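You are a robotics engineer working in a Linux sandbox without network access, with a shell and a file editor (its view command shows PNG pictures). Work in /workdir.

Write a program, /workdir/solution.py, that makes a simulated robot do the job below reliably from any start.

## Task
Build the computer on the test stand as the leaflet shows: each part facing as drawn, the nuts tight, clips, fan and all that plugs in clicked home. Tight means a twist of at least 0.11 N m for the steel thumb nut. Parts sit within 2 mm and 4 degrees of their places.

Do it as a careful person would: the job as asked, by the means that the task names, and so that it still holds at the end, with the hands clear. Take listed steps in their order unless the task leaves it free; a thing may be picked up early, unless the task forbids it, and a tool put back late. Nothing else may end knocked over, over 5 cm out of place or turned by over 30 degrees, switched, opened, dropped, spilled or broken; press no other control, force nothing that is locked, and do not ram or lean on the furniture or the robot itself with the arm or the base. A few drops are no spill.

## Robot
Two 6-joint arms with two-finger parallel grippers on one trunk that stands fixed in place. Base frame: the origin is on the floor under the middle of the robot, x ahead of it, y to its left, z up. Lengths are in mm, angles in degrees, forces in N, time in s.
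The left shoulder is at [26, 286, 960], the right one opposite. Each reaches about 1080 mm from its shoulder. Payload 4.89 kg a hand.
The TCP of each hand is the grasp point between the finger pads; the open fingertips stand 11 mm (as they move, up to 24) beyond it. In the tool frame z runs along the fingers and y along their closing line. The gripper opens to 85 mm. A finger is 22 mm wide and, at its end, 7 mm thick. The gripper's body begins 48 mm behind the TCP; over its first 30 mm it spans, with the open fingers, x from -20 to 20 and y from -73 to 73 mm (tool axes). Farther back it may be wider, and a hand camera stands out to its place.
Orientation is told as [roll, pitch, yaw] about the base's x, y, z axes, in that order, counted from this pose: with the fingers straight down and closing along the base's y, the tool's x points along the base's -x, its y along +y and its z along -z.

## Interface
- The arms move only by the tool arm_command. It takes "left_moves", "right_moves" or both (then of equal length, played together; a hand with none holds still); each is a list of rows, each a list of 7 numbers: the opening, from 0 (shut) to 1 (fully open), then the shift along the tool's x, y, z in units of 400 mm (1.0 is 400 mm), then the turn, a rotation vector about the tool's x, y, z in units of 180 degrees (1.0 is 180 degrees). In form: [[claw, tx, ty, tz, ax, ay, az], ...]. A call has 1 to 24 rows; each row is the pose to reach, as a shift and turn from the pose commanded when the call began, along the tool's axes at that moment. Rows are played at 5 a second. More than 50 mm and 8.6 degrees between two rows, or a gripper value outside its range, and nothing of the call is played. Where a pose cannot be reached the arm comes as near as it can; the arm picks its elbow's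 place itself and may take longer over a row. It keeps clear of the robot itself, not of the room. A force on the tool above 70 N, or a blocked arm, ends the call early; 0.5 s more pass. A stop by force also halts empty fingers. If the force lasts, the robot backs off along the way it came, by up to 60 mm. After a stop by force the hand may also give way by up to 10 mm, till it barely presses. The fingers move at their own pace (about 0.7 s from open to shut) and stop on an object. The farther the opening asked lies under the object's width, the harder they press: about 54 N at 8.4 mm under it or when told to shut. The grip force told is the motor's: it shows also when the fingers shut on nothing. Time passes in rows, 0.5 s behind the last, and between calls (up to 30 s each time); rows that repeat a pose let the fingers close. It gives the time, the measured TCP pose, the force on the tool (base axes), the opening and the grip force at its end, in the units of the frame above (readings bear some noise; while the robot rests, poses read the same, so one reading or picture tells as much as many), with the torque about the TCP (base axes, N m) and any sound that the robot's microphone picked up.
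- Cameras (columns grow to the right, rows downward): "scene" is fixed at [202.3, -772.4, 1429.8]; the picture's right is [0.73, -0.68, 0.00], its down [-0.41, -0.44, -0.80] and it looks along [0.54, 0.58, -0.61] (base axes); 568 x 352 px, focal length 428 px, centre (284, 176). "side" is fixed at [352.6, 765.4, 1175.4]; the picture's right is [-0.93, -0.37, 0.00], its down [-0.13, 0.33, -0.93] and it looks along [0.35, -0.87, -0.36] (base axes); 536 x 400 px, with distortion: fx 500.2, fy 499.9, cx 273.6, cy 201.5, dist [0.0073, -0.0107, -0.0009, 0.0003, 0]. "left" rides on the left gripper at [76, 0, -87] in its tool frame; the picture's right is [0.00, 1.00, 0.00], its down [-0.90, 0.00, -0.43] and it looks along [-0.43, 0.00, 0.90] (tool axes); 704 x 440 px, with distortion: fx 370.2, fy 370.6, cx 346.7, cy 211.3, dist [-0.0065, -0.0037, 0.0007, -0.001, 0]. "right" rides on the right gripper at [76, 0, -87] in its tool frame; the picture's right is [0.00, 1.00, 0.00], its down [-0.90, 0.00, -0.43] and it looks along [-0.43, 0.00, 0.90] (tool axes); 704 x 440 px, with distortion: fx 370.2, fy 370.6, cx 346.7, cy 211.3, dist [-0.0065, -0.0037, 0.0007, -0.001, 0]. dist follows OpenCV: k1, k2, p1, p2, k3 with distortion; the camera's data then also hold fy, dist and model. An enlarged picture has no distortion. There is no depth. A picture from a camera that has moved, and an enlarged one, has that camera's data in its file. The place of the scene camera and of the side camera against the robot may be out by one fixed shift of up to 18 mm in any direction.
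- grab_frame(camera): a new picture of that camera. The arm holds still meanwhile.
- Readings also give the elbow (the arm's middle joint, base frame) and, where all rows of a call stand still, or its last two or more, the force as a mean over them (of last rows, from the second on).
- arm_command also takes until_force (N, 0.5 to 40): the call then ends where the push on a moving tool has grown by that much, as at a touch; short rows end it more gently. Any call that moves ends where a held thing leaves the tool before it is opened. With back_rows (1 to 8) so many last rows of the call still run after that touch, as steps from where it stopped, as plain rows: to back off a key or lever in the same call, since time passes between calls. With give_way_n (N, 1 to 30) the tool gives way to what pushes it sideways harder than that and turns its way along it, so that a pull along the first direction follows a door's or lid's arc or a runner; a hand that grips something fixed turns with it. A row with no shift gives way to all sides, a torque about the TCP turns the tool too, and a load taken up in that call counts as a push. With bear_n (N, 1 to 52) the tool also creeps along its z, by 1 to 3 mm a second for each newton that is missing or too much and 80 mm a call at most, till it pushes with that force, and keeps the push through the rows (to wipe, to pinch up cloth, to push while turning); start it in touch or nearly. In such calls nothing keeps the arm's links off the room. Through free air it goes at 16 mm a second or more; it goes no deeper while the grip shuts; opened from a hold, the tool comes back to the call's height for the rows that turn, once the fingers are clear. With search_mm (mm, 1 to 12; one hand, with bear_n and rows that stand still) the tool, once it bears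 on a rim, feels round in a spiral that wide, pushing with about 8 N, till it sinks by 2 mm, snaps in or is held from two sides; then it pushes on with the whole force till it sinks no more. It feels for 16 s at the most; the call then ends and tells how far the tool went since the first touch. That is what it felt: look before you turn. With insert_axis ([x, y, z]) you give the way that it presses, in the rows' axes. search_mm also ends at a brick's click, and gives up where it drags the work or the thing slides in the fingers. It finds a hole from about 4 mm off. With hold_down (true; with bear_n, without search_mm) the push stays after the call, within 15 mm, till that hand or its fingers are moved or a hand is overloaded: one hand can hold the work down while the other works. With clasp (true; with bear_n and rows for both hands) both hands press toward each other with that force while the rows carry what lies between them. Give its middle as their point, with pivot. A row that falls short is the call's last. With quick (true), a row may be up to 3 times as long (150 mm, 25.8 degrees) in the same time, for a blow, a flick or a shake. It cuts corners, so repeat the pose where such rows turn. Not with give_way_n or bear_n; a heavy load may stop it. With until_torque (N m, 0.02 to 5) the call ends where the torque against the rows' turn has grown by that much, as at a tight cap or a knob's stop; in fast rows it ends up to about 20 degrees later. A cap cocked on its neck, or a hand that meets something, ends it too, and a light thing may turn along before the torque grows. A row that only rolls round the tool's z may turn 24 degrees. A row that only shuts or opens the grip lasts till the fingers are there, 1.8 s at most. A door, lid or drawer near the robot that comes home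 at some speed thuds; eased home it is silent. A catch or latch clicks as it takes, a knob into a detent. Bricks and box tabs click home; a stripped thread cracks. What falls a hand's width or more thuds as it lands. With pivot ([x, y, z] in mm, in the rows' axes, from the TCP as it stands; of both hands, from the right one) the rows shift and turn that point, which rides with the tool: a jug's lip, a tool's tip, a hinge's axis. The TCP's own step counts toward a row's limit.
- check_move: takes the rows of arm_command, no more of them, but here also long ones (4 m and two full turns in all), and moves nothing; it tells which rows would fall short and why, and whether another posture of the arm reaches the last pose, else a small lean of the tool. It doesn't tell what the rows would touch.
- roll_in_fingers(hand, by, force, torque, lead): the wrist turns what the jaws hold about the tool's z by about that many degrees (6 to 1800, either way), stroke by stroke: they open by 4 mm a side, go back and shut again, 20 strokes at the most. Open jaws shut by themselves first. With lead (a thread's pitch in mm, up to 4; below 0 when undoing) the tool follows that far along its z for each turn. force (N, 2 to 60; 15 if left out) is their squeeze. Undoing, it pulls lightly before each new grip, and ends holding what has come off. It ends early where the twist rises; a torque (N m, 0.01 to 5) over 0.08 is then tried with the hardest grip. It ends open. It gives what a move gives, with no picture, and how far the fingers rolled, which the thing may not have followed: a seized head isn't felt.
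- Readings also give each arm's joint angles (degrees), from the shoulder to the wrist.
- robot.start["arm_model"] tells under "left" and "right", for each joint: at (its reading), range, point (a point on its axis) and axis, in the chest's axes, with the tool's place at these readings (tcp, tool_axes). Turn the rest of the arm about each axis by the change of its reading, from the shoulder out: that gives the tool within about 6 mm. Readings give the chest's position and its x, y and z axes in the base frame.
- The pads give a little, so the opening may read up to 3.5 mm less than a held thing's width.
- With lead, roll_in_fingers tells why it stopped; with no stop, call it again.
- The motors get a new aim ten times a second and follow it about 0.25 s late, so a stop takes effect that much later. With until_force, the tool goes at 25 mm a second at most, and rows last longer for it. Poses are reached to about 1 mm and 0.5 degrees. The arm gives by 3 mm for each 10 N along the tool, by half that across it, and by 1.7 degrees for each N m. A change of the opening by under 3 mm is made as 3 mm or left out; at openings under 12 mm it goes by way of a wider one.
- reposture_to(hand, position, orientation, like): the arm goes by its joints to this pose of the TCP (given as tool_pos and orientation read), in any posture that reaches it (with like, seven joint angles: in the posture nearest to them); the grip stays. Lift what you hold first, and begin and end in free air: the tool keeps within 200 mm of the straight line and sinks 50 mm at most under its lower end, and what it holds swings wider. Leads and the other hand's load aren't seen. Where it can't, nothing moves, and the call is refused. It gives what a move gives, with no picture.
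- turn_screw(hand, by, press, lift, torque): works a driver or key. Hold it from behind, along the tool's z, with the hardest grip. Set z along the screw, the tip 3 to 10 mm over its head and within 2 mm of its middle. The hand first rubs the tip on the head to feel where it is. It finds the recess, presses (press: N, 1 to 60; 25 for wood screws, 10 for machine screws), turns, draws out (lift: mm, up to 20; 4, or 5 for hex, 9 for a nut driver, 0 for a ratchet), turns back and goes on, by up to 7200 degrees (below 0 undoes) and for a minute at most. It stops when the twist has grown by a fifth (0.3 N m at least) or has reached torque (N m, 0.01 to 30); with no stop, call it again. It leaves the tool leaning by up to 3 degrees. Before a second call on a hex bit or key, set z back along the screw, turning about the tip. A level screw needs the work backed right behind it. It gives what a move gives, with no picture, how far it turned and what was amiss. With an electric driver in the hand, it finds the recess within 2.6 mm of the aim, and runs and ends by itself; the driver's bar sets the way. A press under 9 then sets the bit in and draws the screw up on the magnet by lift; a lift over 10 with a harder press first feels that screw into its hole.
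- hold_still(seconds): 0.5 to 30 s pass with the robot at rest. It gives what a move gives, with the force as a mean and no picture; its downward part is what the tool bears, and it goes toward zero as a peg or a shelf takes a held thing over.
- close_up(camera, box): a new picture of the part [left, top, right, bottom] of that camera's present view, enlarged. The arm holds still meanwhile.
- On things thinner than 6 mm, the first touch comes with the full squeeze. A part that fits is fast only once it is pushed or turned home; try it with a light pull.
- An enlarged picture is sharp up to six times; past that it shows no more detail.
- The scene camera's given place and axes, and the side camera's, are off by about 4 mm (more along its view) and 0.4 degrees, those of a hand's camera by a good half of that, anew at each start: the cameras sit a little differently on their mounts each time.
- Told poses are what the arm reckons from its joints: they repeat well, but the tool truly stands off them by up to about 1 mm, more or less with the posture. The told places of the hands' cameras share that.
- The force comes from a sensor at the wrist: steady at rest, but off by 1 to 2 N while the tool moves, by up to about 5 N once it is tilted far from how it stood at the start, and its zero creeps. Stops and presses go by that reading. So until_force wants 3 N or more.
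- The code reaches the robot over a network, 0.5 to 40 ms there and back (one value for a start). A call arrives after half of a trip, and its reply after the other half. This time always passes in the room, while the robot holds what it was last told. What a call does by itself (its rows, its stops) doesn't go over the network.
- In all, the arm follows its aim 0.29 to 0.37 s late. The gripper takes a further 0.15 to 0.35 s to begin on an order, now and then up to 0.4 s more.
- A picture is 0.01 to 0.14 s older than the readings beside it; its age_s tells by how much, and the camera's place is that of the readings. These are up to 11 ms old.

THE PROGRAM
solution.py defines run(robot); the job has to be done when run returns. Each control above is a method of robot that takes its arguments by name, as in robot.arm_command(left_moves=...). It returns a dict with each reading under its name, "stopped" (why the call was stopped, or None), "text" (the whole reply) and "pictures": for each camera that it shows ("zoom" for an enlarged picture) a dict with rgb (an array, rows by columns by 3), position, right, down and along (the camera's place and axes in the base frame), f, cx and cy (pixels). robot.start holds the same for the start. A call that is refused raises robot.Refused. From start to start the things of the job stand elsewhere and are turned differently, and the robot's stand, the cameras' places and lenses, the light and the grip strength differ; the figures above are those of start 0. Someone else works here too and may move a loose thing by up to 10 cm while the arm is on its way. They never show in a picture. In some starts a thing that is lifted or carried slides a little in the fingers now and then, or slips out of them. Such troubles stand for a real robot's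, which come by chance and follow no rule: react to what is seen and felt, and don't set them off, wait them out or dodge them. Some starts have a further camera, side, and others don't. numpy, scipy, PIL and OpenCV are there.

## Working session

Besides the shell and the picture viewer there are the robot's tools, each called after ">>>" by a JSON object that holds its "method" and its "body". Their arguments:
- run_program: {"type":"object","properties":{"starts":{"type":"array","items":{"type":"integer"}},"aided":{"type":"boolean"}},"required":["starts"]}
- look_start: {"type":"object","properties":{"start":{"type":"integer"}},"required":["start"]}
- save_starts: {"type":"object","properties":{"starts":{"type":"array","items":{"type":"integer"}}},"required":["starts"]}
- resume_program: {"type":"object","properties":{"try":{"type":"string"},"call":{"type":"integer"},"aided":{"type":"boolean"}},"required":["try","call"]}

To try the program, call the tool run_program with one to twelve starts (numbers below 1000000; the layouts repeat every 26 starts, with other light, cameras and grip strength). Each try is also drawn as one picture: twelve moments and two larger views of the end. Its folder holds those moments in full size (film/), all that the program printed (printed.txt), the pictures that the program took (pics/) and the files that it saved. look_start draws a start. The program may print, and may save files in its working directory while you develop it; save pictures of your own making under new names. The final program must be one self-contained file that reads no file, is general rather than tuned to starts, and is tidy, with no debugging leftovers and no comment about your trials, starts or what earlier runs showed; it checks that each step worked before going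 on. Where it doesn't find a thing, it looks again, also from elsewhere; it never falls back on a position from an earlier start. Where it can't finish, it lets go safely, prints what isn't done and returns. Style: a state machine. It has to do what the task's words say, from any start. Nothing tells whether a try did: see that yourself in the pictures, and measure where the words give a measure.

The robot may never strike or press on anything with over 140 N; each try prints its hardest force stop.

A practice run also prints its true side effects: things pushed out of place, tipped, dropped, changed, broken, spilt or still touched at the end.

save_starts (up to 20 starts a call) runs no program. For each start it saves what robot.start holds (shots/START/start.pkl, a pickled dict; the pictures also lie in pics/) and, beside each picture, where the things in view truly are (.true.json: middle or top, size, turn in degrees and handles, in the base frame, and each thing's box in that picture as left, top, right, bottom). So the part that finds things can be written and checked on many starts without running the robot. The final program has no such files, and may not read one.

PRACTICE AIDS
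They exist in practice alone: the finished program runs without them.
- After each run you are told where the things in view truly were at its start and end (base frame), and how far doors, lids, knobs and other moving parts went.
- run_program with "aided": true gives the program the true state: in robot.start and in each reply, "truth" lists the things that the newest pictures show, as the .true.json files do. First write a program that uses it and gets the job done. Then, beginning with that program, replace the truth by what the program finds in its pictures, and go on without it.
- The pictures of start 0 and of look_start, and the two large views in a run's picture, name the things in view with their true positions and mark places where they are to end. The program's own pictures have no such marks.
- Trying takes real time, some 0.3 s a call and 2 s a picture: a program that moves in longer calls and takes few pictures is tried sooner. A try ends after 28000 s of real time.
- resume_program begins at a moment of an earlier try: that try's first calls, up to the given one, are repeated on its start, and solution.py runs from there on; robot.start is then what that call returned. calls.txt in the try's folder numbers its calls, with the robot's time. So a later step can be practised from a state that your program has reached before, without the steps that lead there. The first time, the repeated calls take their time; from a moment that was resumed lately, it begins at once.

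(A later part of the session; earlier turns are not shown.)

```bash
cd /workdir; cat src/a_geom.py src/b_kin.py src/c_solid.py
```

```text
import itertools
import math

import cv2
import numpy as np
from scipy import ndimage
from scipy.spatial import ConvexHull
from scipy.spatial.transform import Rotation

# ----------------------------------------------------------------------------
# Geometry.  Poses are 4x4 matrices; lengths are in mm and angles in degrees.
# ----------------------------------------------------------------------------

EX, EY, EZ = np.eye(3)
FINGERS_DOWN = np.diag([-1.0, 1.0, -1.0])


def vec(*values):
    return np.array(values, float)


def unit(v):
    v = np.asarray(v, float)
    return v / max(np.linalg.norm(v), 1e-12)


def cross(a, b):
    return np.array([a[1] * b[2] - a[2] * b[1], a[2] * b[0] - a[0] * b[2], a[0] * b[1] - a[1] * b[0]])


def rot_from_vector(v):
    """Rotation matrix of a rotation vector given in degrees."""
    return cv2.Rodrigues(np.radians(np.asarray(v, float)))[0]


def rot_vector(rotation):
    """Rotation vector, in degrees, of a rotation matrix."""
    return Rotation.from_matrix(rotation[:3, :3]).as_rotvec(degrees=True)


def rot(axis, angle):
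    return rot_from_vector(unit(axis) * angle)


def pose(position=(0, 0, 0), rotation=None):
    t = np.eye(4)
    t[:3, 3] = position
    if rotation is not None:
        t[:3, :3] = rotation
    return t


def inverse(t):
    return pose(-t[:3, :3].T @ t[:3, 3], t[:3, :3].T)


def apply(t, points):
    return np.asarray(points, float) @ t[:3, :3].T + t[:3, 3]


def shifted(t, offset):
    """The pose moved by an offset given in the parent frame."""
    return pose(t[:3, 3] + offset, t[:3, :3])


def turned(t, axis, angle, point=None):
    """The pose turned about an axis of the parent frame through a point (its own origin by default)."""
    point = t[:3, 3] if point is None else np.asarray(point, float)
    r = rot(axis, angle)
    return pose(point + r @ (t[:3, 3] - point), r @ t[:3, :3])


def frame_zy(z, y):
    """Rotation with the given z axis and a y axis as near to the given one as can be."""
    z = unit(z)
    x = unit(cross(y, z))
    return np.column_stack([x, cross(z, x), z])


def angle_between(a, b):
    return math.degrees(math.acos(max(-1.0, min(1.0, float(unit(a) @ unit(b))))))


def rot_between(a, b):
    """The smallest rotation that takes direction a to direction b."""
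    axis = cross(a, b)
    if np.linalg.norm(axis) < 1e-9:
        axis = cross(a, EX if abs(unit(a)[0]) < 0.9 else EY)
    return rot(axis, angle_between(a, b))


def distance(a, b):
    """Shift and turn between two poses."""
    cosine = (np.sum(a[:3, :3] * b[:3, :3]) - 1) / 2
    return float(np.linalg.norm(a[:3, 3] - b[:3, 3])), math.degrees(math.acos(max(-1.0, min(1.0, cosine))))


def blend(a, b, share):
    turn = rot_vector(a[:3, :3].T @ b[:3, :3])
    return pose(a[:3, 3] + share * (b[:3, 3] - a[:3, 3]), a[:3, :3] @ rot_from_vector(turn * share))


def line_of_poses(a, b, step, turn_step):
    """Poses from a (left out) to b in even steps."""
    shift, turn = distance(a, b)
    count = max(1, math.ceil(max(shift / step, turn / turn_step) - 1e-9))
    return [blend(a, b, k / count) for k in range(1, count + 1)]


def wrap(angle):
    return (angle + 180.0) % 360.0 - 180.0


def heading(v):
    return math.degrees(math.atan2(v[1], v[0]))


def direction(angle):
    return vec(math.cos(math.radians(angle)), math.sin(math.radians(angle)), 0)


# ----------------------------------------------------------------------------
# Arm kinematics: base turn, three parallel joints and a wrist.
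# ----------------------------------------------------------------------------

class Kinematics:
    """Closed-form kinematics of one arm, in the posture family that the arm starts in."""

    def __init__(self, model, chest):
        moving = [0, 1, 3, 4, 5, 6]
        points = apply(chest, np.array(model["point"])[moving])
        axes = np.array(model["axis"])[moving] @ chest[:3, :3].T
        tcp = apply(chest, model["tcp"])
        self.limits = np.array(model["range"])[moving]
        self.base = points[0]
        self.mirror = 1.0 if axes[0][2] > 0 else -1.0
        across = unit(axes[1])

        def in_plane(a, b):
            return float(np.linalg.norm((b - a) - across * ((b - a) @ across)))

        self.upper = in_plane(points[1], points[2])
        self.fore = in_plane(points[2], points[3])
        self.offset = abs(float((points[4] - points[0]) @ across))
        self.wrist = abs(float((points[5] - points[4]) @ axes[4]))
        self.hand = abs(float((tcp - points[4]) @ axes[5]))

    def chain(self, q):
        """Tool pose, and the joint centres from the shoulder to the wrist."""
        m = self.mirror
        a1, a2, a3, a4, a5, a6 = np.radians(q)
        out = vec(math.cos(a1), m * math.sin(a1), 0)
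        inward = vec(-math.sin(a1), m * math.cos(a1), 0)
        elbow = self.base + self.upper * (out * math.sin(a2) + EZ * math.cos(a2))
        first = elbow + self.fore * (out * math.sin(a2 + a3) + EZ * math.cos(a2 + a3))
        pitch = a2 + a3 - a4
        link = out * math.cos(pitch) - EZ * math.sin(pitch)
        down = -out * math.sin(pitch) - EZ * math.cos(pitch)
        second = first + inward * self.offset
        third = second + link * self.wrist
        z = down * math.sin(a5) + inward * math.cos(a5)
        side = inward * math.sin(a5) - down * math.cos(a5)
        x = -link * math.cos(a6) + side * math.sin(a6)
        tool = pose(third + z * self.hand, np.column_stack([x, cross(z, x), z]))
        return tool, (self.base, elbow, first, second, third, inward)

    def forward(self, q):
        return self.chain(q)[0]

    def solve(self, tool):
        """Joint angles for a tool pose, or None out of reach.  Limits are judged by margin()."""
        m = self.mirror
        x, z = tool[:3, 0], tool[:3, 2]
        third = tool[:3, 3] - z * self.hand - self.base
        radius = math.hypot(third[0], third[1])
        if radius < self.offset + 1:
            return None
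        a1 = math.atan2(m * third[1], third[0]) - math.asin(self.offset / radius)
        out = vec(math.cos(a1), m * math.sin(a1), 0)
        inward = vec(-math.sin(a1), m * math.cos(a1), 0)
        a5 = math.acos(max(-1.0, min(1.0, z @ inward)))
        pitch = math.atan2(-(z @ out), -z[2])
        link = out * math.cos(pitch) - EZ * math.sin(pitch)
        down = -out * math.sin(pitch) - EZ * math.cos(pitch)
        side = inward * math.sin(a5) - down * math.cos(a5)
        a6 = math.atan2(x @ side, -(x @ link))
        first = third - link * self.wrist
        reach, height = first @ out, first[2]
        cosine = (reach ** 2 + height ** 2 - self.upper ** 2 - self.fore ** 2) / (2 * self.upper * self.fore)
        if abs(cosine) > 1:
            return None
        a3 = math.acos(cosine)
        a2 = math.atan2(reach, height) - math.atan2(self.fore * math.sin(a3), self.upper + self.fore * cosine)
        return np.degrees([a1, a2, a3, a2 + a3 - pitch, a5, a6])

    def margin(self, q):
        """Degrees to the nearest joint limit or singular posture."""
        if q is None:
            return -180.0
        to_limit = min(np.min(q - self.limits[:, 0]), np.min(self.limits[:, 1] - q))
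        return float(min(to_limit, q[2] - 8.0, q[4] - 12.0))


# ----------------------------------------------------------------------------
# Shapes: every thing is a set of coloured convex solids.
# ----------------------------------------------------------------------------

class Solid:
    """A convex solid spanned between two polygons with equally many corners."""

    def __init__(self, lower, upper, colour, smooth=False):
        lower, upper = np.asarray(lower, float), np.asarray(upper, float)
        count = len(lower)
        self.colour = np.asarray(colour, float)
        self.vertices = np.vstack([lower, upper])
        ring, after = np.arange(count), np.roll(np.arange(count), -1)
        caps = [np.cross(p - p.mean(0), p[after] - p.mean(0)).sum(0) for p in (lower, upper)]
        normals = np.vstack([np.cross(upper[after] - lower, upper - lower[after]), caps])
        anchors = np.vstack([lower, lower[:1], upper[:1]])
        normals /= np.linalg.norm(normals, axis=1, keepdims=True)
        normals *= np.sign(np.sum(normals * (anchors - self.vertices.mean(0)), axis=1))[:, None]
        self.normals, self.offsets = normals, np.sum(normals * anchors, axis=1)
        self.edge_ends = np.stack([np.vstack([lower, upper, lower]), np.vstack([lower[after], upper[after], upper])], 1)
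        faces = np.stack([np.tile(ring, 3), np.r_[[count] * count, [count + 1] * count, np.roll(ring, 1)]], 1)
        self.edge_normals = normals[faces]
        self.edge_smooth = np.r_[np.zeros(2 * count, bool), np.full(count, smooth)]


def extrude(axis, span, polygon, colour, smooth=False, far_polygon=None):
    """A prism along axis 'x', 'y' or 'z'; the polygon lists the two other coordinates in their order."""
    index = "xyz".index(axis)
    ends = (polygon, polygon if far_polygon is None else far_polygon)
    lower, upper = (np.insert(np.asarray(p, float), index, level, axis=1) for p, level in zip(ends, span))
    return Solid(lower, upper, colour, smooth)


def box(xs, ys, zs, colour):
    return extrude("z", zs, [(xs[0], ys[0]), (xs[1], ys[0]), (xs[1], ys[1]), (xs[0], ys[1])], colour)


def about(middle, size):
    return middle - size / 2, middle + size / 2


def cylinder(axis, span, centre, diameter, colour, far_diameter=None, sides=24):
    angles = (np.arange(sides) + 0.5) * 2 * np.pi / sides
    circle = np.column_stack([np.cos(angles), np.sin(angles)]) / 2
    far = diameter if far_diameter is None else far_diameter
    return extrude(axis, span, circle * diameter + centre, colour, sides > 8, circle * far + centre)


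def wall(axis, span, inner, outer, zs, lead, colour):
    """A socket's wall along axis 'x' or 'y' with a lead-in (width, depth) at its inner top edge."""
    top_inner = inner + math.copysign(lead[0], outer - inner)
    profile = [(outer, zs[0]), (inner, zs[0]), (inner, zs[1] - lead[1]), (top_inner, zs[1]), (outer, zs[1])]
    return extrude(axis, span, profile, colour)


def socket(centre, inner, outer, zs, lead, colour, corners=None):
    """Four walls round a rectangular pocket; with corners, only wall pieces that long at each corner."""
    solids = []
    for along, axis in enumerate("xy"):
        across = 1 - along
        low, high = about(centre[along], outer[along])
        spans = [(low, high)] if corners is None else [(low, low + corners[along]), (high - corners[along], high)]
        for span, sign in itertools.product(spans, (-0.5, 0.5)):
            solids.append(wall(axis, span, centre[across] + sign * inner[across],
                               centre[across] + sign * outer[across], zs, lead, colour))
    return solids


class Shape:
    """Solids for the eye, and boxes (x, y and z spans) for keeping clear."""

    def __init__(self, solids, hull=None):
        self.solids = solids
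        self.colours = np.array([s.colour for s in solids])
        self.edge_ends = np.concatenate([s.edge_ends for s in solids])
        self.edge_normals = np.concatenate([s.edge_normals for s in solids])
        self.edge_smooth = np.concatenate([s.edge_smooth for s in solids])
        self.vertices = np.concatenate([s.vertices for s in solids])
        self.first_vertex = np.cumsum([0] + [len(s.vertices) for s in solids[:-1]])
        self.low, self.high = self.vertices.min(0), self.vertices.max(0)
        self.centre = (self.low + self.high) / 2
        self.radius = float(np.linalg.norm(self.vertices - self.centre, axis=1).max())
        self.hull = np.array(hull if hull is not None else [list(zip(self.low, self.high))], float)


def trace(bodies, view, pixels):
    """Cast the rays of pixels into bodies, a list of (shape, pose).

    Gives for each ray the depth, the body's index (-1 for none), the colour and the normal of what it meets.
    """
    count = len(pixels)
    depth, owner = np.full(count, np.inf), np.full(count, -1)
    colour, normal = np.zeros((count, 3)), np.zeros((count, 3))
    rays = view.rays(pixels)
    for index, (shape, placed) in enumerate(bodies):
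        corners, corner_depth = view.project(apply(placed, shape.vertices))
        behind = np.minimum.reduceat(corner_depth, shape.first_vertex) < 5
        low = np.minimum.reduceat(corners, shape.first_vertex)
        high = np.maximum.reduceat(corners, shape.first_vertex)
        near = ((pixels[:, 0] >= low[:, :1]) & (pixels[:, 0] <= high[:, :1])
                & (pixels[:, 1] >= low[:, 1:]) & (pixels[:, 1] <= high[:, 1:]) & ~behind[:, None])
        origin = apply(inverse(placed), view.position)
        local = rays @ placed[:3, :3]
        for number in np.flatnonzero(near.any(1)):
            solid, which = shape.solids[number], np.flatnonzero(near[number])
            slope = local[which] @ solid.normals.T
            slope[np.abs(slope) < 1e-9] = 1e-9
            crossing = (solid.offsets - solid.normals @ origin) / slope
            entering = np.where(slope < 0, crossing, -np.inf)
            face = entering.argmax(1)
            enter = entering[np.arange(len(which)), face]
            hit = (enter < np.where(slope > 0, crossing, np.inf).min(1)) & (enter < depth[which]) & (enter > 0)
            which = which[hit]
            depth[which], owner[which], colour[which] = enter[hit], index, solid.colour
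            normal[which] = solid.normals[face[hit]] @ placed[:3, :3].T
    return depth, owner, colour, normal
```

```bash
cd /workdir; cat src/d_models.py
```

```text
# ----------------------------------------------------------------------------
# The parts.  Each part's axes are the board's once it is fitted; its origin is the middle of what plugs in.
# Colours are given for a picture that is balanced so that the bench top is mid grey.
# ----------------------------------------------------------------------------

BENCH = (128, 128, 128)
BLACK = (58, 58, 58)
HOLE = (35, 35, 35)
WHITE = (205, 203, 200)
PLATE = (180, 181, 178)
STEEL = (175, 175, 175)
ALUMINIUM = (175, 180, 184)
BRASS = (155, 130, 75)
GOLD = (175, 142, 60)
YELLOW = (210, 180, 56)
ORANGE = (205, 118, 56)
COPPER = (160, 100, 68)
WOOD = (175, 140, 95)
BOARD_BLUE = (68, 88, 114)
CLIP_BLUE = (61, 105, 175)
SLOT_RED = (185, 68, 63)
SLOT_GREEN = (72, 144, 86)
SLOT_PURPLE = (117, 80, 160)
CARD_RED = (135, 65, 62)
CARD_GREEN = (55, 100, 65)
CARD_PURPLE = (95, 68, 128)
CARD_GOLD = (140, 115, 48)
MEMORY_GREEN = (48, 122, 78)
CHIP_GREEN = (52, 80, 64)
PAD_GREY = (110, 110, 112)
FINGER_GREY = (55, 55, 57)

BOARD_THICKNESS = 2.4
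BOARD_HOLES = list(itertools.product((-103.0, 103.0), (-83.0, 83.0)))
PROCESSOR_AT = (-22, 48)
STUDS_AT = [(-68, 48), (24, 48)]
STICK_AT = (-40, -2)
MEMORY_AT = [(52, 12), (73, 12)]
POWER_AT = (100, 5)
NETWORK_AT = (-50, -31)
GRAPHICS_AT = (-25, -56)
DIAGNOSTIC_AT = (-40, -84)
CELL_AT = (28, -83)
BEEPER_AT = (70, -78)


def square(size):
    return about(0, size)


def slab(centre, size, zs, colour):
    return box(about(centre[0], size[0]), about(centre[1], size[1]), zs, colour)


def decal(level):
    return level - 0.03, level + 0.03


def board_shape():
    solids = [box(square(226), square(186), (-BOARD_THICKNESS, 0), BOARD_BLUE),
              box((-113, -89), (-5, 60.1), (0, 27.2), ALUMINIUM),
              slab(PROCESSOR_AT, (45, 45), (0, 3), BLACK),
              extrude("z", decal(0), [(-58, 14), (-44.6, 14), (-58, 27.4)], YELLOW),
              slab(STICK_AT, (76, 18), (0, 1), BLACK),
              box((-86, -82.8), about(STICK_AT[1], 22.2), (0, 6.3), ORANGE),
              slab((25, -13), (22, 22), (0, 3), BLACK),
              cylinder("z", (0, 6.6), BEEPER_AT, 13.2, WHITE),
              cylinder("z", decal(6.6), BEEPER_AT, 5.6, (90, 90, 90))]
    for hole in BOARD_HOLES:
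        solids += [cylinder("z", decal(0), hole, 12.1, WHITE), cylinder("z", decal(0.03), hole, 5.1, HOLE)]
    for centre in STUDS_AT:
        solids += [cylinder("z", (0, 12.1), centre, 10.1, BRASS, sides=6),
                   cylinder("z", (12.1, 26.4), centre, 5.1, STEEL),
                   cylinder("z", (26.4, 27.9), centre, 5.1, STEEL, 2.5)]
    solids += socket(PROCESSOR_AT, (38.3, 38.3), (45.2, 45.2), (3, 6.5), (1.2, 1.4), WHITE, (10.4, 10.4))
    solids += socket(STICK_AT, (81, 23), (86, 28), (0, 5.4), (1, 1.1), BLACK, (7.4, 7.4))
    solids += socket(POWER_AT, (7.8, 50.8), (13.7, 56.7), (0, 6.5), (1.0, 1.0), WHITE)
    solids.append(slab(POWER_AT, (7.8, 50.8), (0, 0.6), BLACK))
    for centre in MEMORY_AT:
        solids += socket(centre, (2.6, 134), (8.5, 142), (0, 6.4), (1, 1), BLACK)
        solids += [wall("x", about(centre[0], 8.5), centre[1] + sign * 67.0, centre[1] + sign * 71, (6.4, 16.1),
                        (2.0, 2.0), colour) for sign, colour in ((-1, WHITE), (1, BLACK))]
    for centre, length, colour in ((NETWORK_AT, 26.7, SLOT_GREEN), (GRAPHICS_AT, 80.7, SLOT_RED),
                                   (DIAGNOSTIC_AT, 40.7, SLOT_PURPLE), (CELL_AT, 10.7, YELLOW)):
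        solids += socket(centre, (length, 2.6), (length + 5.8, 8.6), (0, 6.45), (1, 1), colour)
    solids += [slab((25 + k * 3.4, -13), (1.7, 22), (3, 17.2), BLACK) for k in range(-3, 4)]
    solids += [cylinder("z", (0, 8.5), (12 * k - 66, 86), 6.5, STEEL, sides=16) for k in range(8)]
    solids += [slab((-80, y), (8, 8), (0, 5.1), BLACK) for y in (18, 30, 66)]
    return Shape(solids)


def stand_shape():
    """The test stand; its origin lies on the bench under the middle of the four studs."""
    solids = [box(square(249.6), (-104.7, 104.2), (4.8, 6), PLATE), box((-122, -118), (-14, 69), (6, 52), ORANGE)]
    for hole in BOARD_HOLES:
        solids += [cylinder("z", (6, 18), hole, 10, BRASS, sides=6), cylinder("z", (18, 26.6), hole, 4.05, STEEL),
                   cylinder("z", (26.6, 28.1), hole, 4.05, STEEL, 2)]
    return Shape(solids)


def nut_shape():
    return Shape([cylinder("z", (0, 10), (0, 0), 16.15, STEEL), cylinder("z", (-0.03, 10.03), (0, 0), 4.6, HOLE, sides=16)])


def processor_shape():
    return Shape([box(square(37.5), square(37.5), (0, 1.3), CHIP_GREEN),
                  box(square(33.1), square(33.1), (1.3, 4.6), WHITE),
                  extrude("z", decal(4.6), [(-15.9, -15.9), (-3, -15.9), (-15.9, -3)], YELLOW)])


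def stick_shape():
    return Shape([box((-40, -32), square(22.1), (0, 9.7), ORANGE), box((-32, 40), square(22.1), (0, 6.9), BLACK)]
                 + [box((-32, 40), about(4 * k - 10, 2.15), (6.9, 9.7), BLACK) for k in range(6)])


def cooler_shape():
    solids = [box(square(29.8), square(29.8), (0, 3), COPPER), box(square(58.1), square(58.1), (3, 6.7), ALUMINIUM)]
    solids += [box(about(3.55 * k, 1.3), square(58.1), (6.7, 32.1), ALUMINIUM) for k in range(-8, 9)]
    for sign in (-1, 1):
        solids += [box((sign * 29, sign * 54.1), square(16.15), (3, 6.1), ALUMINIUM),
                   slab((sign * 46, 0), (5.95, 5.95), (2.97, 6.13), (90, 90, 90))]
    return Shape(solids + socket((0, 0), (50.9, 50.9), (58, 58), (32.1, 36.1), (1.5, 1.5), BLACK, (10.5, 10.5)))


def clip_shape():
    return Shape([cylinder("z", (0, 33), (0, 0), 13, CLIP_BLUE), cylinder("z", (33, 34), (0, 0), 13, CLIP_BLUE, 11),
                  cylinder("z", decal(0), (0, 0), 5.8, (14, 38, 76), sides=16)])


def fan_shape():
    return Shape([box(square(50.1), square(50.1), (0, 15), BLACK),
                  cylinder("z", (-0.03, 15.03), (0, 0), 46, (85, 85, 82)),
                  cylinder("z", decal(15.03), (0, 0), 19, WHITE)])


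def memory_shape():
    return Shape([box(square(1.9), square(133.4), (0, 5.9), GOLD),
                  box(square(6.35), (-54, 66.7), (5.9, 31), MEMORY_GREEN),
                  box(square(6.35), (-66.7, -54), (5.9, 31), WHITE)])


def power_shape():
    return Shape([box(square(6.7), square(50.1), (0, 6.1), WHITE), box(square(10.6), square(52.2), (6.1, 14.1), WHITE),
                  box((-3.1, -1.1), square(52.1), (14.1, 38), CARD_GOLD),
                  box(decal(-3.1), square(44.4), (17.7, 34.1), WHITE)]
                 + [cylinder("z", (14.1, 35), (2, y), 5.9, COPPER if y < 0 else BLACK, sides=16)
                    for y in (-20, -12, 4, 12, 20)])


def card_solids(plug, length, height, colour):
    """What the cards share: plug, board, the black strip over the plug and the bracket."""
    return [box(square(plug), square(2), (0, 5.7), GOLD),
            box(square(length), square(2), (5.7, height - 0.2), colour),
            box(square(length - 8), square(6.3), (5.7, 9.3), BLACK),
            box((-length / 2 - 1.6, -length / 2), (-9.1, 3.1), (6.1, height), ALUMINIUM)]


def network_shape():
    return Shape(card_solids(26, 70.3, 43.7, CARD_GREEN) + [box((-35.1, -15), (-8.1, -1), (17.5, 33.4), STEEL),
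                                                            box((0, 14), (-2.6, -1), (19.8, 33.2), BLACK)])


def graphics_shape():
    return Shape(card_solids(80.3, 120.3, 57.6, CARD_RED) + [box((-55.2, 56), (-5.1, -1), (8, 53.2), SLOT_RED),
                                                             box((-13, 29), (-12, -5.1), (9.6, 51.6), BLACK)])


def diagnostic_shape():
    return Shape(card_solids(40.2, 70.3, 39.7, CARD_PURPLE) + [box((0, 26.1), (-5, -1), (17.7, 35.4), BLACK)])


def cell_shape():
    return Shape([box(square(10), square(2), (0, 5.7), GOLD), box(square(14.1), square(6.1), (5.7, 10.3), WHITE),
                  cylinder("y", square(4.4), (0, 19.7), 20.8, YELLOW, sides=32)])


def beeper_shape():
    return Shape([cylinder("z", (0, 1), (0, 0), 2.7, GOLD, 5, sides=16), cylinder("z", (1, 6.1), (0, 0), 5, GOLD, sides=16),
                  cylinder("z", (6.1, 17.4), (0, 0), 12.5, BLACK)])


def fingertip_reach(opening):
    """How far the fingertips stand beyond the TCP."""
    return math.sqrt(57.5 ** 2 - (opening / 2 - 5.7) ** 2) - 33.2


def finger_shape(opening):
    """The two finger pads and their backs, in the tool's frame."""
    tip, half, radius = fingertip_reach(opening) + P(0.5), 11, 4.8
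    arc = [(half - radius + radius * math.cos(a), tip - radius + radius * math.sin(a))
           for a in np.radians(np.linspace(0, 90, 5))]
    outline = [(half, tip - 37.5)] + arc + [(-x, z) for x, z in arc[::-1]] + [(-half, tip - 37.5)]
    rubber = [(x * 0.96, z - 0.4) for x, z in outline]
    profile = [(6.1, -45), (6.1, -6.6), (11, -6.6), (13, -11.7), (13, -45)]
    solids = []
    for sign in (-1, 1):
        face = opening / 2
        solids += [extrude("y", (sign * face, sign * (face + 1)), rubber, FINGER_GREY),
                   extrude("y", (sign * (face + 1), sign * (face + 6.1)), outline, PAD_GREY),
                   extrude("x", square(14), [(sign * (face + y), tip + z) for y, z in profile], FINGER_GREY)]
    return Shape(solids)
```

```bash
cd /workdir; cat src/e_fit.py
```

```text
# ----------------------------------------------------------------------------
# Pictures, and fitting shapes to their edges.
# ----------------------------------------------------------------------------

def colour_features(rgb):
    """Log brightness, and two colour ratios that shading leaves alone."""
    logs = np.log(np.maximum(np.asarray(rgb, np.float32), 0) + np.float32(12))
    red, green, blue = logs[..., 0], logs[..., 1], logs[..., 2]
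    return np.stack([(red + green + blue) / 3, red - green, (red + green) / 2 - blue], -1)


class View:
    """One undistorted picture with its camera; camera is the pose of right, down and along."""

    def __init__(self, rgb, focal, centre, camera, gain):
        self.rgb, self.focal, self.centre, self.camera, self.gain = rgb, focal, np.asarray(centre, float), camera, gain
        self.height, self.width = rgb.shape[:2]
        self.up = EZ
        self.blockers = []
        self.arm = self.tool = None
        self._features = {}

    @property
    def position(self):
        return self.camera[:3, 3]

    def project(self, points):
        local = (np.asarray(points, float) - self.position) @ self.camera[:3, :3]
        depth = local[..., 2]
        return self.centre + self.focal * local[..., :2] / np.maximum(depth, 1.0)[..., None], depth

    def rays(self, pixels):
        flat = (np.asarray(pixels, float) - self.centre) / self.focal
        return np.concatenate([flat, np.ones(flat.shape[:-1] + (1,))], -1) @ self.camera[:3, :3].T

    def on_level(self, pixels, level):
        rays = self.rays(pixels)
        return self.position + rays * ((level - self.position[2]) / np.minimum(rays[..., 2:], -1e-3))

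    def holds(self, pixels, border=0):
        return ((pixels[..., 0] >= border) & (pixels[..., 0] <= self.width - 1 - border)
                & (pixels[..., 1] >= border) & (pixels[..., 1] <= self.height - 1 - border))

    def scale_at(self, point):
        """Pixels to the millimetre at a point."""
        return self.focal / max(float((point - self.position) @ self.camera[:3, 2]), 20.0)

    def features(self, stride=1):
        if stride not in self._features:
            self._features[stride] = colour_features(cv2.GaussianBlur(self.rgb * self.gain, (0, 0), 0.8 * stride))
        return self._features[stride]

    def sample(self, pixels, stride=1):
        grid = pixels.astype(np.float32).reshape(len(pixels), -1, 2)
        values = cv2.remap(self.features(stride), grid, None, cv2.INTER_LINEAR, borderMode=cv2.BORDER_REPLICATE)
        return values.reshape(pixels.shape[:-1] + (3,))


def expected_features(colour, normal, up):
    """Features of a surface colour under light from above; a fourth value tells how much the shade may vary."""
    lit = np.clip(normal @ up, 0, 1)[:, None]
    return np.hstack([colour_features(colour * (0.62 + 0.38 * lit)), 1.7 - 0.7 * lit])


def colour_match(seen, expected):
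    """From 1 for a colour as expected down to 0; shade and gloss are allowed for."""
    hue, slack = expected[..., 1:3], expected[..., 3]
    tint = np.linalg.norm(hue, axis=-1)
    scale = np.clip(np.sum(seen[..., 1:] * hue, -1) / np.maximum(tint ** 2, 1e-3), 0.6, 1.3)
    off_colour = np.sum((seen[..., 1:] - scale[..., None] * hue) ** 2, -1) / (0.10 * slack + 0.10 * tint) ** 2
    off_brightness = (np.maximum(np.abs(seen[..., 0] - expected[..., 0]) / slack - 0.15, 0) / 0.33) ** 2
    return np.exp(-0.5 * (off_colour + off_brightness))


class EdgeSamples:
    """Points on the edges that a placed shape shows in a view, with the evidence found across each."""

    def __init__(self, shape, placed, view, reach, others=(), budget=500, region=None):
        self.view = view
        pixels_per_mm = view.scale_at(apply(placed, shape.centre) if region is None else region[0])
        self.stride = int(min(4, max(1, math.ceil(reach * pixels_per_mm / 16))))
        self._place(shape, placed, budget, region)
        if len(self.points):
            self._keep_visible([(shape, placed)] + list(others) + view.blockers)
        self.count = len(self.points)
        if self.count:
            self._measure(int(min(24, max(4, reach * pixels_per_mm / self.stride))))

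    def _place(self, shape, placed, budget, region):
        view = self.view
        eye = apply(inverse(placed), view.position)
        facing = np.einsum("efk,ek->ef", shape.edge_normals, eye - shape.edge_ends.mean(1)) > 0
        edges = np.flatnonzero(np.where(shape.edge_smooth, facing[:, 0] != facing[:, 1], facing.any(1)))
        ends = apply(placed, shape.edge_ends[edges])
        pixels, _ = view.project(ends)
        lengths = np.minimum(np.linalg.norm(pixels[:, 1] - pixels[:, 0], axis=1), 4000)
        bounds = np.r_[0, np.cumsum(lengths)]
        marks = np.arange(1.0, bounds[-1], 3.0)
        which = np.searchsorted(bounds, marks) - 1
        share = (marks - bounds[which]) / lengths[which]
        tangents = (ends[:, 1] - ends[:, 0])[which]
        points = ends[which, 0] + share[:, None] * tangents
        pixels, depth = view.project(points)
        keep = view.holds(pixels, 4) & (depth > 20)
        if region is not None:
            keep &= np.linalg.norm(points - region[0], axis=1) < region[1]
        keep = np.flatnonzero(keep)
        keep = keep[::max(1, len(keep) // (2 * budget))]
        self.edge, self.share = edges[which[keep]], share[keep]
        self.points, self.pixels, self.depth = points[keep], pixels[keep], depth[keep]
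        along = view.project(self.points + tangents[keep] * 1e-3)[0] - self.pixels
        along /= np.maximum(np.linalg.norm(along, axis=1, keepdims=True), 1e-12)
        self.across = np.column_stack([-along[:, 1], along[:, 0]])

    def _keep_visible(self, bodies):
        count = len(self.points)
        gap = 1.5 * self.stride
        sides = np.vstack([self.pixels - gap * self.across, self.pixels + gap * self.across])
        depth, owner, colour, normal = trace(bodies, self.view, sides)
        expected = expected_features(colour, normal, self.view.up).reshape(2, count, 4)
        depth, owner, normal = depth.reshape(2, count), owner.reshape(2, count), normal.reshape(2, count, 3)
        slack = 0.4 + 5 * gap * self.depth / self.view.focal
        behind = np.minimum(depth - self.depth, 1e3)
        keep = (behind.min(0) > -slack) & ((np.abs(behind) < slack) & (owner == 0)).any(0)
        known = owner >= 0
        change = np.linalg.norm((expected[0] - expected[1])[:, :3], axis=1)
        crease = np.sum(normal[0] * normal[1], axis=1) < 0.9
        keep &= ~known.all(0) | (change > 0.08) | crease | (behind.max(0) > 2 * slack + 1)
        self.clear = np.where(known.all(0), np.clip(change / 0.35, 0.25, 1.0), 1.0)[keep]
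        self.expected, self.known = expected[:, keep], known[:, keep]
        for name in ("edge", "share", "points", "pixels", "depth", "across"):
            setattr(self, name, getattr(self, name)[keep])

    def _measure(self, steps):
        """Score each place along each sample's cross line as that sample's edge."""
        stride, rim = self.stride, 3
        line = np.arange(-steps - rim, steps + rim + 1) * float(stride)
        along = np.column_stack([self.across[:, 1], -self.across[:, 0]])[:, None] * stride
        pixels = self.pixels[:, None] + line[None, :, None] * self.across[:, None]
        profile = sum(self.view.sample(pixels + k * along, stride) for k in (-1.5, 0, 1.5)) / 3
        slope = np.linalg.norm(profile[:, 2:] - profile[:, :-2], axis=2)[:, rim - 2:len(line) - rim]
        before, here, after = slope[:, :-2], slope[:, 1:-1], slope[:, 2:]
        peak = (here >= before) & (here > after)
        self.offsets = line[rim:-rim] + stride * peak * 0.5 * (before - after) / np.minimum(before - 2 * here + after, -1e-6)
        floor = 0.02 + 1.5 * float(np.median(slope))
        strength = here ** 2 / (here ** 2 + (1.5 * floor) ** 2) * (here > floor)
        sides = (profile[:, :-2 * rim], profile[:, 2 * rim:])
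        match = [colour_match(side, self.expected[k][:, None]) for k, side in enumerate(sides)]
        for k in (0, 1):
            other = colour_match(sides[k], self.expected[1 - k][:, None])
            match[k] = np.where(self.known[k][:, None], match[k], 1 - 0.4 * other)
        self.scores = peak * strength * (0.05 + 0.95 * match[0] * match[1]) * self.view.holds(pixels[:, rim:-rim], 2)

    def pixel_gradient(self):
        """Change of each sample's place along its cross line for a shift of its point."""
        camera = self.view.camera[:3, :3]
        flat = (self.pixels - self.view.centre) / self.view.focal
        local = np.column_stack([self.across, -np.sum(self.across * flat, axis=1)])
        return (local * (self.view.focal / self.depth)[:, None]) @ camera.T

    def jacobian(self, pivot):
        """The same for a shift of the shape and a turn, in degrees, about a pivot."""
        gradient = self.pixel_gradient()
        return np.hstack([gradient, np.radians(np.cross(self.points - pivot, gradient))])

    def pull(self, predicted, spread):
        """Where each sample's edge most likely lies, and how sure that is."""
        near = self.scores * np.exp(-0.5 * ((self.offsets - predicted[:, None]) / spread) ** 2)
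        total = near.sum(1)
        return (near * self.offsets).sum(1) / np.maximum(total, 1e-9), self.clear * total / (total + 0.25)

    def agreement(self, tolerance):
        """For each sample, the score of an edge within the tolerance, in pixels, of its place."""
        return (self.scores * (np.abs(self.offsets) <= tolerance)).max(1)


def moved(placed, change, pivot):
    """The pose after a change of a shift and a turn about a pivot."""
    turn = rot_from_vector(change[3:])
    return pose(pivot + change[:3] + turn @ (placed[:3, 3] - pivot), turn @ placed[:3, :3])


def change_between(start, end, pivot):
    """The change that moved() needs to take start to end."""
    step = end @ inverse(start)
    return np.r_[apply(step, pivot) - pivot, rot_vector(step)]


def stiffness(shift, turn, axes=None):
    """Information matrix for spreads along and about the given axes (the base's by default)."""
    axes = np.eye(3) if axes is None else axes[:3, :3]
    matrix = np.zeros((6, 6))
    for block, spread in ((slice(0, 3), shift), (slice(3, 6), turn)):
        matrix[block, block] = axes @ np.diag(np.broadcast_to(np.asarray(spread, float), 3) ** -2.0) @ axes.T
    return matrix


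def anneal(terms, information, bias, first_spread):
    """Solve for the change that lays samples on edges; terms are (samples, jacobian), spreads in mm."""
    change = np.zeros(len(bias))
    matrix = information
    for spread in np.geomspace(first_spread, first_spread / 3.5, 6):
        matrix, target = information.copy(), bias.copy()
        for samples, jacobian in terms:
            pixels = max(spread * samples.view.focal / float(np.median(samples.depth)), 0.9 * samples.stride)
            found, sureness = samples.pull(jacobian @ change, pixels)
            weight = sureness / pixels ** 2 * min(1.0, 60.0 / samples.count)
            matrix += jacobian.T @ (jacobian * weight[:, None])
            target += jacobian.T @ (weight * found)
        change = np.linalg.solve(matrix, target)
    return change, matrix


class Fit:
    """The result of fitting: the pose, the share of edges confirmed, and the spread left in mm and degrees."""

    def __init__(self, placed, quality, count, spread):
        self.pose, self.quality, self.count, self.spread = placed, quality, count, spread


def fit_shape(shape, start, views, reach, prior=None, others=(), region=None, budget=500, finest=0.6):
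    """Lay a shape's edges on those in the views, from a start that is within reach (mm).

    prior is (pose, information); region is (point, radius) and limits the edges used.
    """
    anchor, information = prior if prior is not None else (start, stiffness(3 * reach, 12))
    placed, matrix = start, information
    reaches = [reach]
    while reaches[-1] > finest:
        reaches.append(max(reaches[-1] * 0.5, finest))
    for reach in reaches:
        pivot = apply(placed, shape.centre) if region is None else region[0]
        found = [EdgeSamples(shape, placed, view, reach, others, budget, region) for view in views]
        terms = [(samples, samples.jacobian(pivot)) for samples in found if samples.count > 3]
        bias = information @ change_between(placed, anchor, pivot)
        change, matrix = anneal(terms, information, bias, 0.6 * reach)
        placed = moved(placed, change, pivot)
    quality, count = edge_quality(shape, placed, views, others, region, budget, finest / 2)
    return Fit(placed, quality, count, np.sqrt(np.diag(np.linalg.inv(matrix))))


def edge_quality(shape, placed, views, others=(), region=None, budget=500, tolerance=0.3):
    """The share of a placed shape's edges that the views confirm, and the number of samples behind that."""
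    total = weight = 0.0
    for view in views:
        samples = EdgeSamples(shape, placed, view, tolerance, others, budget, region)
        if samples.count:
            pixels = max(1.2, tolerance * view.focal / float(np.median(samples.depth)))
            total += float(samples.clear @ np.minimum(samples.agreement(pixels) / 0.5, 1))
            weight += float(samples.clear.sum())
    return total / max(weight, 1.0), int(weight)
```

```bash
cd /workdir; cat src/f_clear.py src/g_arm.py src/h_travel.py
```

```text
# ----------------------------------------------------------------------------
# Keeping clear: oriented boxes and the gaps between them.
# ----------------------------------------------------------------------------

class Boxes:
    """Oriented boxes; tags tell what each belongs to."""

    def __init__(self, centres, axes, halves, tags):
        self.centres, self.axes, self.halves, self.tags = centres, axes, halves, tags
        self.extents = np.einsum("nij,nj->ni", np.abs(axes), halves)

    @staticmethod
    def at(spans, poses, tag=None):
        """Boxes given as x, y and z spans, at each of the poses; tagged with the pose's number by default."""
        spans, poses = np.asarray(spans, float), np.reshape(poses, (-1, 4, 4))
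        centres = np.einsum("pij,nj->pni", poses[:, :3, :3], spans.mean(2)) + poses[:, None, :3, 3]
        tags = np.repeat(np.arange(len(poses)) if tag is None else [tag] * len(poses), len(spans))
        return Boxes(centres.reshape(-1, 3), np.repeat(poses[:, :3, :3], len(spans), 0),
                     np.tile(np.abs(spans[:, :, 1] - spans[:, :, 0]) / 2, (len(poses), 1)), tags)

    @staticmethod
    def joined(groups):
        return Boxes(*(np.concatenate([getattr(g, name) for g in groups]) for name in ("centres", "axes", "halves", "tags")))

    def near_pairs(self, other, within):
        """The pairs that may be nearer than within: own indices, the other's, and their gaps (below 0 in overlap)."""
        apart = np.abs(self.centres[:, None] - other.centres) - self.extents[:, None] - other.extents
        i, j = np.nonzero(apart.max(2) < within)
        turn = np.einsum("pki,pkj->pij", self.axes[i], other.axes[j])
        shift = np.einsum("pki,pk->pi", self.axes[i], other.centres[j] - self.centres[i])
        a, b, size = self.halves[i], other.halves[j], np.abs(turn)
        on_own = np.abs(shift) - a - np.einsum("pij,pj->pi", size, b)
        on_other = np.abs(np.einsum("pij,pi->pj", turn, shift)) - b - np.einsum("pij,pi->pj", size, a)
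        one, two = [1, 2, 0], [2, 0, 1]
        on_edges = (np.abs(shift[:, two, None] * turn[:, one] - shift[:, one, None] * turn[:, two])
                    - a[:, one, None] * size[:, two] - a[:, two, None] * size[:, one]
                    - b[:, None, one] * size[:, :, two] - b[:, None, two] * size[:, :, one])
        length = np.sqrt(np.maximum(1 - turn ** 2, 0))
        on_edges = np.where(length > 0.02, on_edges / np.maximum(length, 0.02), -1e9).reshape(-1, 9)
        return i, j, np.hstack([on_own, on_other, on_edges]).max(1)

    def gaps(self, other, within):
        """For each of the own tags 0, 1, ... the smallest gap to the other boxes, or within if that is less."""
        smallest = np.full(self.tags.max() + 1, float(within))
        i, _, gap = self.near_pairs(other, within)
        np.minimum.at(smallest, self.tags[i], gap)
        return smallest


def finger_spans(opening, squeezed=None):
    """Boxes round the fingers in the tool's frame; with squeezed, round all they sweep on shutting that far."""
    inner = (opening if squeezed is None else squeezed) / 2
    face, tip = opening / 2, fingertip_reach(2 * inner)
    spans = []
    for sign in (-1, 1):
        spans += [((-11, 11), (sign * inner, sign * (face + 7)), (tip - 39, tip)),
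                  ((-7.5, 7.5), (sign * (inner + 6), sign * (face + 13.2)), (tip - 41, tip - 6.3))]
    return spans


def body_spans(opening):
    """Boxes round the rest of the hand: knuckles, palm, housing, sensor box, camera, its stalk, and the wrist."""
    tip, knuckle, link = fingertip_reach(opening), 47 + 0.36 * opening, 66 + 0.13 * opening
    spans = [((-16, 16), (sign * opening / 2, sign * knuckle), (tip - 58, tip - 39)) for sign in (-1, 1)]
    return spans + [((-21, 21), (-link, link), (-96, tip - 58)), ((-38, 38), (-42, 42), (-165, -96)),
                    ((-57, -30), (-20, 20), (-122, -82)), ((60, 102), (-16, 16), (-117, -82)),
                    ((37, 70), (-8, 8), (-128, -100)), ((-41, 41), (-41, 41), (-295, -165))]


def link_boxes(kinematics, postures):
    """Boxes round upper arm, forearm and the two wrist links in each posture."""
    centres, axes, halves = [], [], []
    for q in postures:
        base, elbow, first, second, third, inward = kinematics.chain(q)[1]
        for a, b, radius, side in ((base + 138 * inward, elbow + 138 * inward, 65, inward), (elbow, first, 52, inward),
                                   (first, second, 46, third - second), (second, third, 46, inward)):
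            centres.append((a + b) / 2)
            axes.append(frame_zy(b - a, side))
            halves.append((radius, radius, np.linalg.norm(b - a) / 2 + radius + 8))
    return Boxes(np.array(centres), np.array(axes), np.array(halves), np.repeat(np.arange(len(postures)), 4))


# ----------------------------------------------------------------------------
# One arm with its hand and camera.
# ----------------------------------------------------------------------------

FULL_OPENING = 85.0
JOINT_MARGIN = 3.0


class Trouble(Exception):
    """A step did not work; the state machine looks again and tries anew."""


def camera_pose(picture):
    axes = np.column_stack([picture["right"], picture["down"], picture["along"]])
    return pose(picture["position"], Rotation.from_matrix(axes).as_matrix())


class Arm:
    """Keeps the commanded pose (aim), the last readings, the camera's calibration and what the hand holds."""

    def __init__(self, robot, name):
        start = robot.start
        self.robot, self.name = robot, name
        self.kinematics = Kinematics(start["arm_model"][name],
                                     pose(start["chest position"], np.array(start["chest axes"]).T))
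        self._read(start)
        self.aim, self.asked = self.pose, min(self.opening, FULL_OPENING)
        picture = start["pictures"][name]
        self.told_mount = inverse(self.pose) @ camera_pose(picture)
        self.mount = self.told_mount
        self.focal, self.centre = picture["f"], vec(picture["cx"], picture["cy"])
        self.size = vec(*picture["rgb"].shape[1::-1])
        self.gain = np.ones(3, np.float32)
        self.held, self.hold = None, None

    def _read(self, reply):
        angles = Rotation.from_euler("xyz", reply[self.name + "_orientation"], degrees=True)
        self.pose = pose(reply[self.name + "_tool_pos"], angles.as_matrix() @ FINGERS_DOWN)
        self.force = vec(*reply[self.name + "_ft_force"])
        self.torque = vec(*reply[self.name + "_torque"])
        self.opening = reply[self.name + "_opening"]
        self.grip_force = reply[self.name + "_grip_force"]
        self.text = reply.get("text", "")

    def posture(self, tool, margin=JOINT_MARGIN):
        """Joint angles for a tool pose, or None where it is not reached with the margin."""
        q = self.kinematics.solve(tool)
        return q if self.kinematics.margin(q) >= margin else None

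    def boxes(self, postures, opening=None, load=None):
        """Boxes round arm, hand and a load (shape, pose in the tool), tagged by posture."""
        opening = self.opening if opening is None else opening
        tools = np.array([self.kinematics.forward(q) for q in postures])
        groups = [link_boxes(self.kinematics, postures), Boxes.at(finger_spans(opening) + body_spans(opening), tools)]
        if load is not None:
            groups.append(Boxes.at(load[0].hull, tools @ load[1]))
        return Boxes.joined(groups)

    @property
    def load(self):
        return None if self.held is None else (self.held.shape, self.hold)

    def play(self, poses, opening=None, **options):
        """Go through poses, one a row.  Gives the reason if the move was stopped."""
        if opening is not None:
            self.asked = float(np.clip(opening, 0, FULL_OPENING))
        for first in range(0, len(poses), 24):
            steps = [inverse(self.aim) @ p for p in poses[first:first + 24]]
            rows = [[self.asked / FULL_OPENING, *(s[:3, 3] / 400).tolist(), *(rot_vector(s) / 180).tolist()] for s in steps]
            reply = self.robot.arm_command(**{self.name + "_moves": rows}, **options)
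            self._read(reply)
            self.aim = self.pose if reply["stopped"] else self.aim @ steps[-1]
            if reply["stopped"]:
                return reply["stopped"]
        return None

    def line(self, goal, step=20.0, turn_step=6.0, rest=0, opening=None, **options):
        return self.play(line_of_poses(self.aim, goal, step, turn_step) + [goal] * rest, opening, **options)

    def rest(self, rows=2, opening=None):
        return self.play([self.aim] * rows, opening)

    def settle(self, goal, tolerance=0.2):
        """Nudge the aim until the measured pose is the goal."""
        for _ in range(5):
            shift, turn = distance(self.pose, goal)
            if shift <= tolerance and turn <= tolerance:
                break
            self.line(self.aim @ inverse(self.pose) @ goal, rest=2)

    def look(self, point=None, half=None):
        """An undistorted picture: the whole view, or enlarged to about half (mm) above and below a point."""
        low, high = vec(0, 0), self.size
        if point is not None:
            local = apply(inverse(self.pose @ self.mount), point)
            middle = self.centre + self.focal * local[:2] / max(local[2], 30.0)
            extent = self.size * float(np.clip(2 * self.focal * half / max(local[2], 30.0) / self.size[1], 1 / 6, 1))
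            low = np.clip(middle - extent / 2, 0, self.size - extent)
            high = low + extent
        corners = [int(round(v)) for v in (*low, *high)]
        picture = self.robot.close_up(camera=self.name, box=corners)["pictures"]["zoom"]
        self.pose = camera_pose(picture) @ inverse(self.told_mount)
        view = View(picture["rgb"], picture["f"], (picture["cx"], picture["cy"]), self.pose @ self.mount, self.gain)
        view.tool, view.arm = self.pose, self
        view.blockers = [(finger_shape(self.opening), self.pose)]
        return view


# ----------------------------------------------------------------------------
# Travel through free air.
# ----------------------------------------------------------------------------

TRAVEL_GAP = 12.0


def postures_between(kinematics, stops):
    """Postures from the first stop through the others, so close together that each is one row."""
    path = [stops[0]]
    for a, b in zip(stops, stops[1:]):
        count = max(1, math.ceil(np.abs(b - a).max() / 8))
        while True:
            piece = [a + (b - a) * k / count for k in range(count + 1)]
            tools = [kinematics.forward(q) for q in piece]
            excess = max(max(shift / 40, turn / 8) for shift, turn in map(distance, tools, tools[1:]))
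            if excess <= 1:
                break
            count = math.ceil(count * excess)
        path += piece[1:]
    return path


def raised(arm, tool, height):
    """The posture for a tool pose lifted by height, drawn back toward the shoulder as far as reach demands."""
    back = unit((arm.kinematics.base - tool[:3, 3]) * (1, 1, 0))
    for pull in (0, 30, 70, 130):
        q = arm.posture(shifted(tool, EZ * height + back * pull), 1.0)
        if q is not None:
            return q
    return None


def find_route(arm, start, goal, obstacles, opening, load):
    """The lowest clear route between two tool poses as a list of postures, or None."""
    ends = [arm.kinematics.solve(start), arm.posture(goal, 1.0)]
    if ends[0] is None or ends[1] is None:
        return None
    at_ends = arm.boxes(ends, opening, load).gaps(obstacles, TRAVEL_GAP)
    if at_ends[1] < 0.5:
        return None
    top = max(start[2, 3], goal[2, 3])
    home = vec(ends[0][0] / 2 + ends[1][0] / 2, -5, 100, 95, 90, ends[0][5] / 2 + ends[1][5] / 2)
    for height in (None, 0, 25, 55, 100, 170, 260, 261):
        stops = [] if height is None else [raised(arm, t, top + height - t[2, 3]) for t in (start, goal)]
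        if any(q is None for q in stops):
            continue
        path = postures_between(arm.kinematics, ends[:1] + stops[:1] + [home] * (height == 261) + stops[1:] + ends[1:])
        fine = [(a + b) / 2 for a, b in zip(path, path[1:])] + path
        places = np.array([arm.kinematics.forward(q)[:3, 3] for q in fine])
        needed = [gap - 1 + 0.15 * np.linalg.norm(places - t[:3, 3], axis=1) for gap, t in zip(at_ends, (start, goal))]
        if np.all(arm.boxes(fine, opening, load).gaps(obstacles, TRAVEL_GAP) >= np.minimum(np.minimum(*needed), TRAVEL_GAP)):
            return path
    return None


def viewpoints(arm, point, tilt, azimuth, range_mm):
    """Tool poses whose camera sees a point from a direction, the one nearest to the present posture first."""
    along = -(EZ * math.cos(math.radians(tilt)) + direction(azimuth) * math.sin(math.radians(tilt)))
    now = arm.kinematics.solve(arm.aim)
    found = []
    for roll in range(0, 360, 20):
        camera = pose(point - along * range_mm, frame_zy(along, direction(roll) + 1e-3 * EZ) @ rot(EX, -7))
        tool = camera @ inverse(arm.mount)
        q = arm.posture(tool)
        if q is not None:
            found.append((0.3 * np.abs(q - now).max() + abs(q[4] - 90) + 0.2 * abs(q[5]) + angle_between(tool[:3, 2], -EZ), tool))
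    return [tool for _, tool in sorted(found, key=lambda item: item[0])]
```

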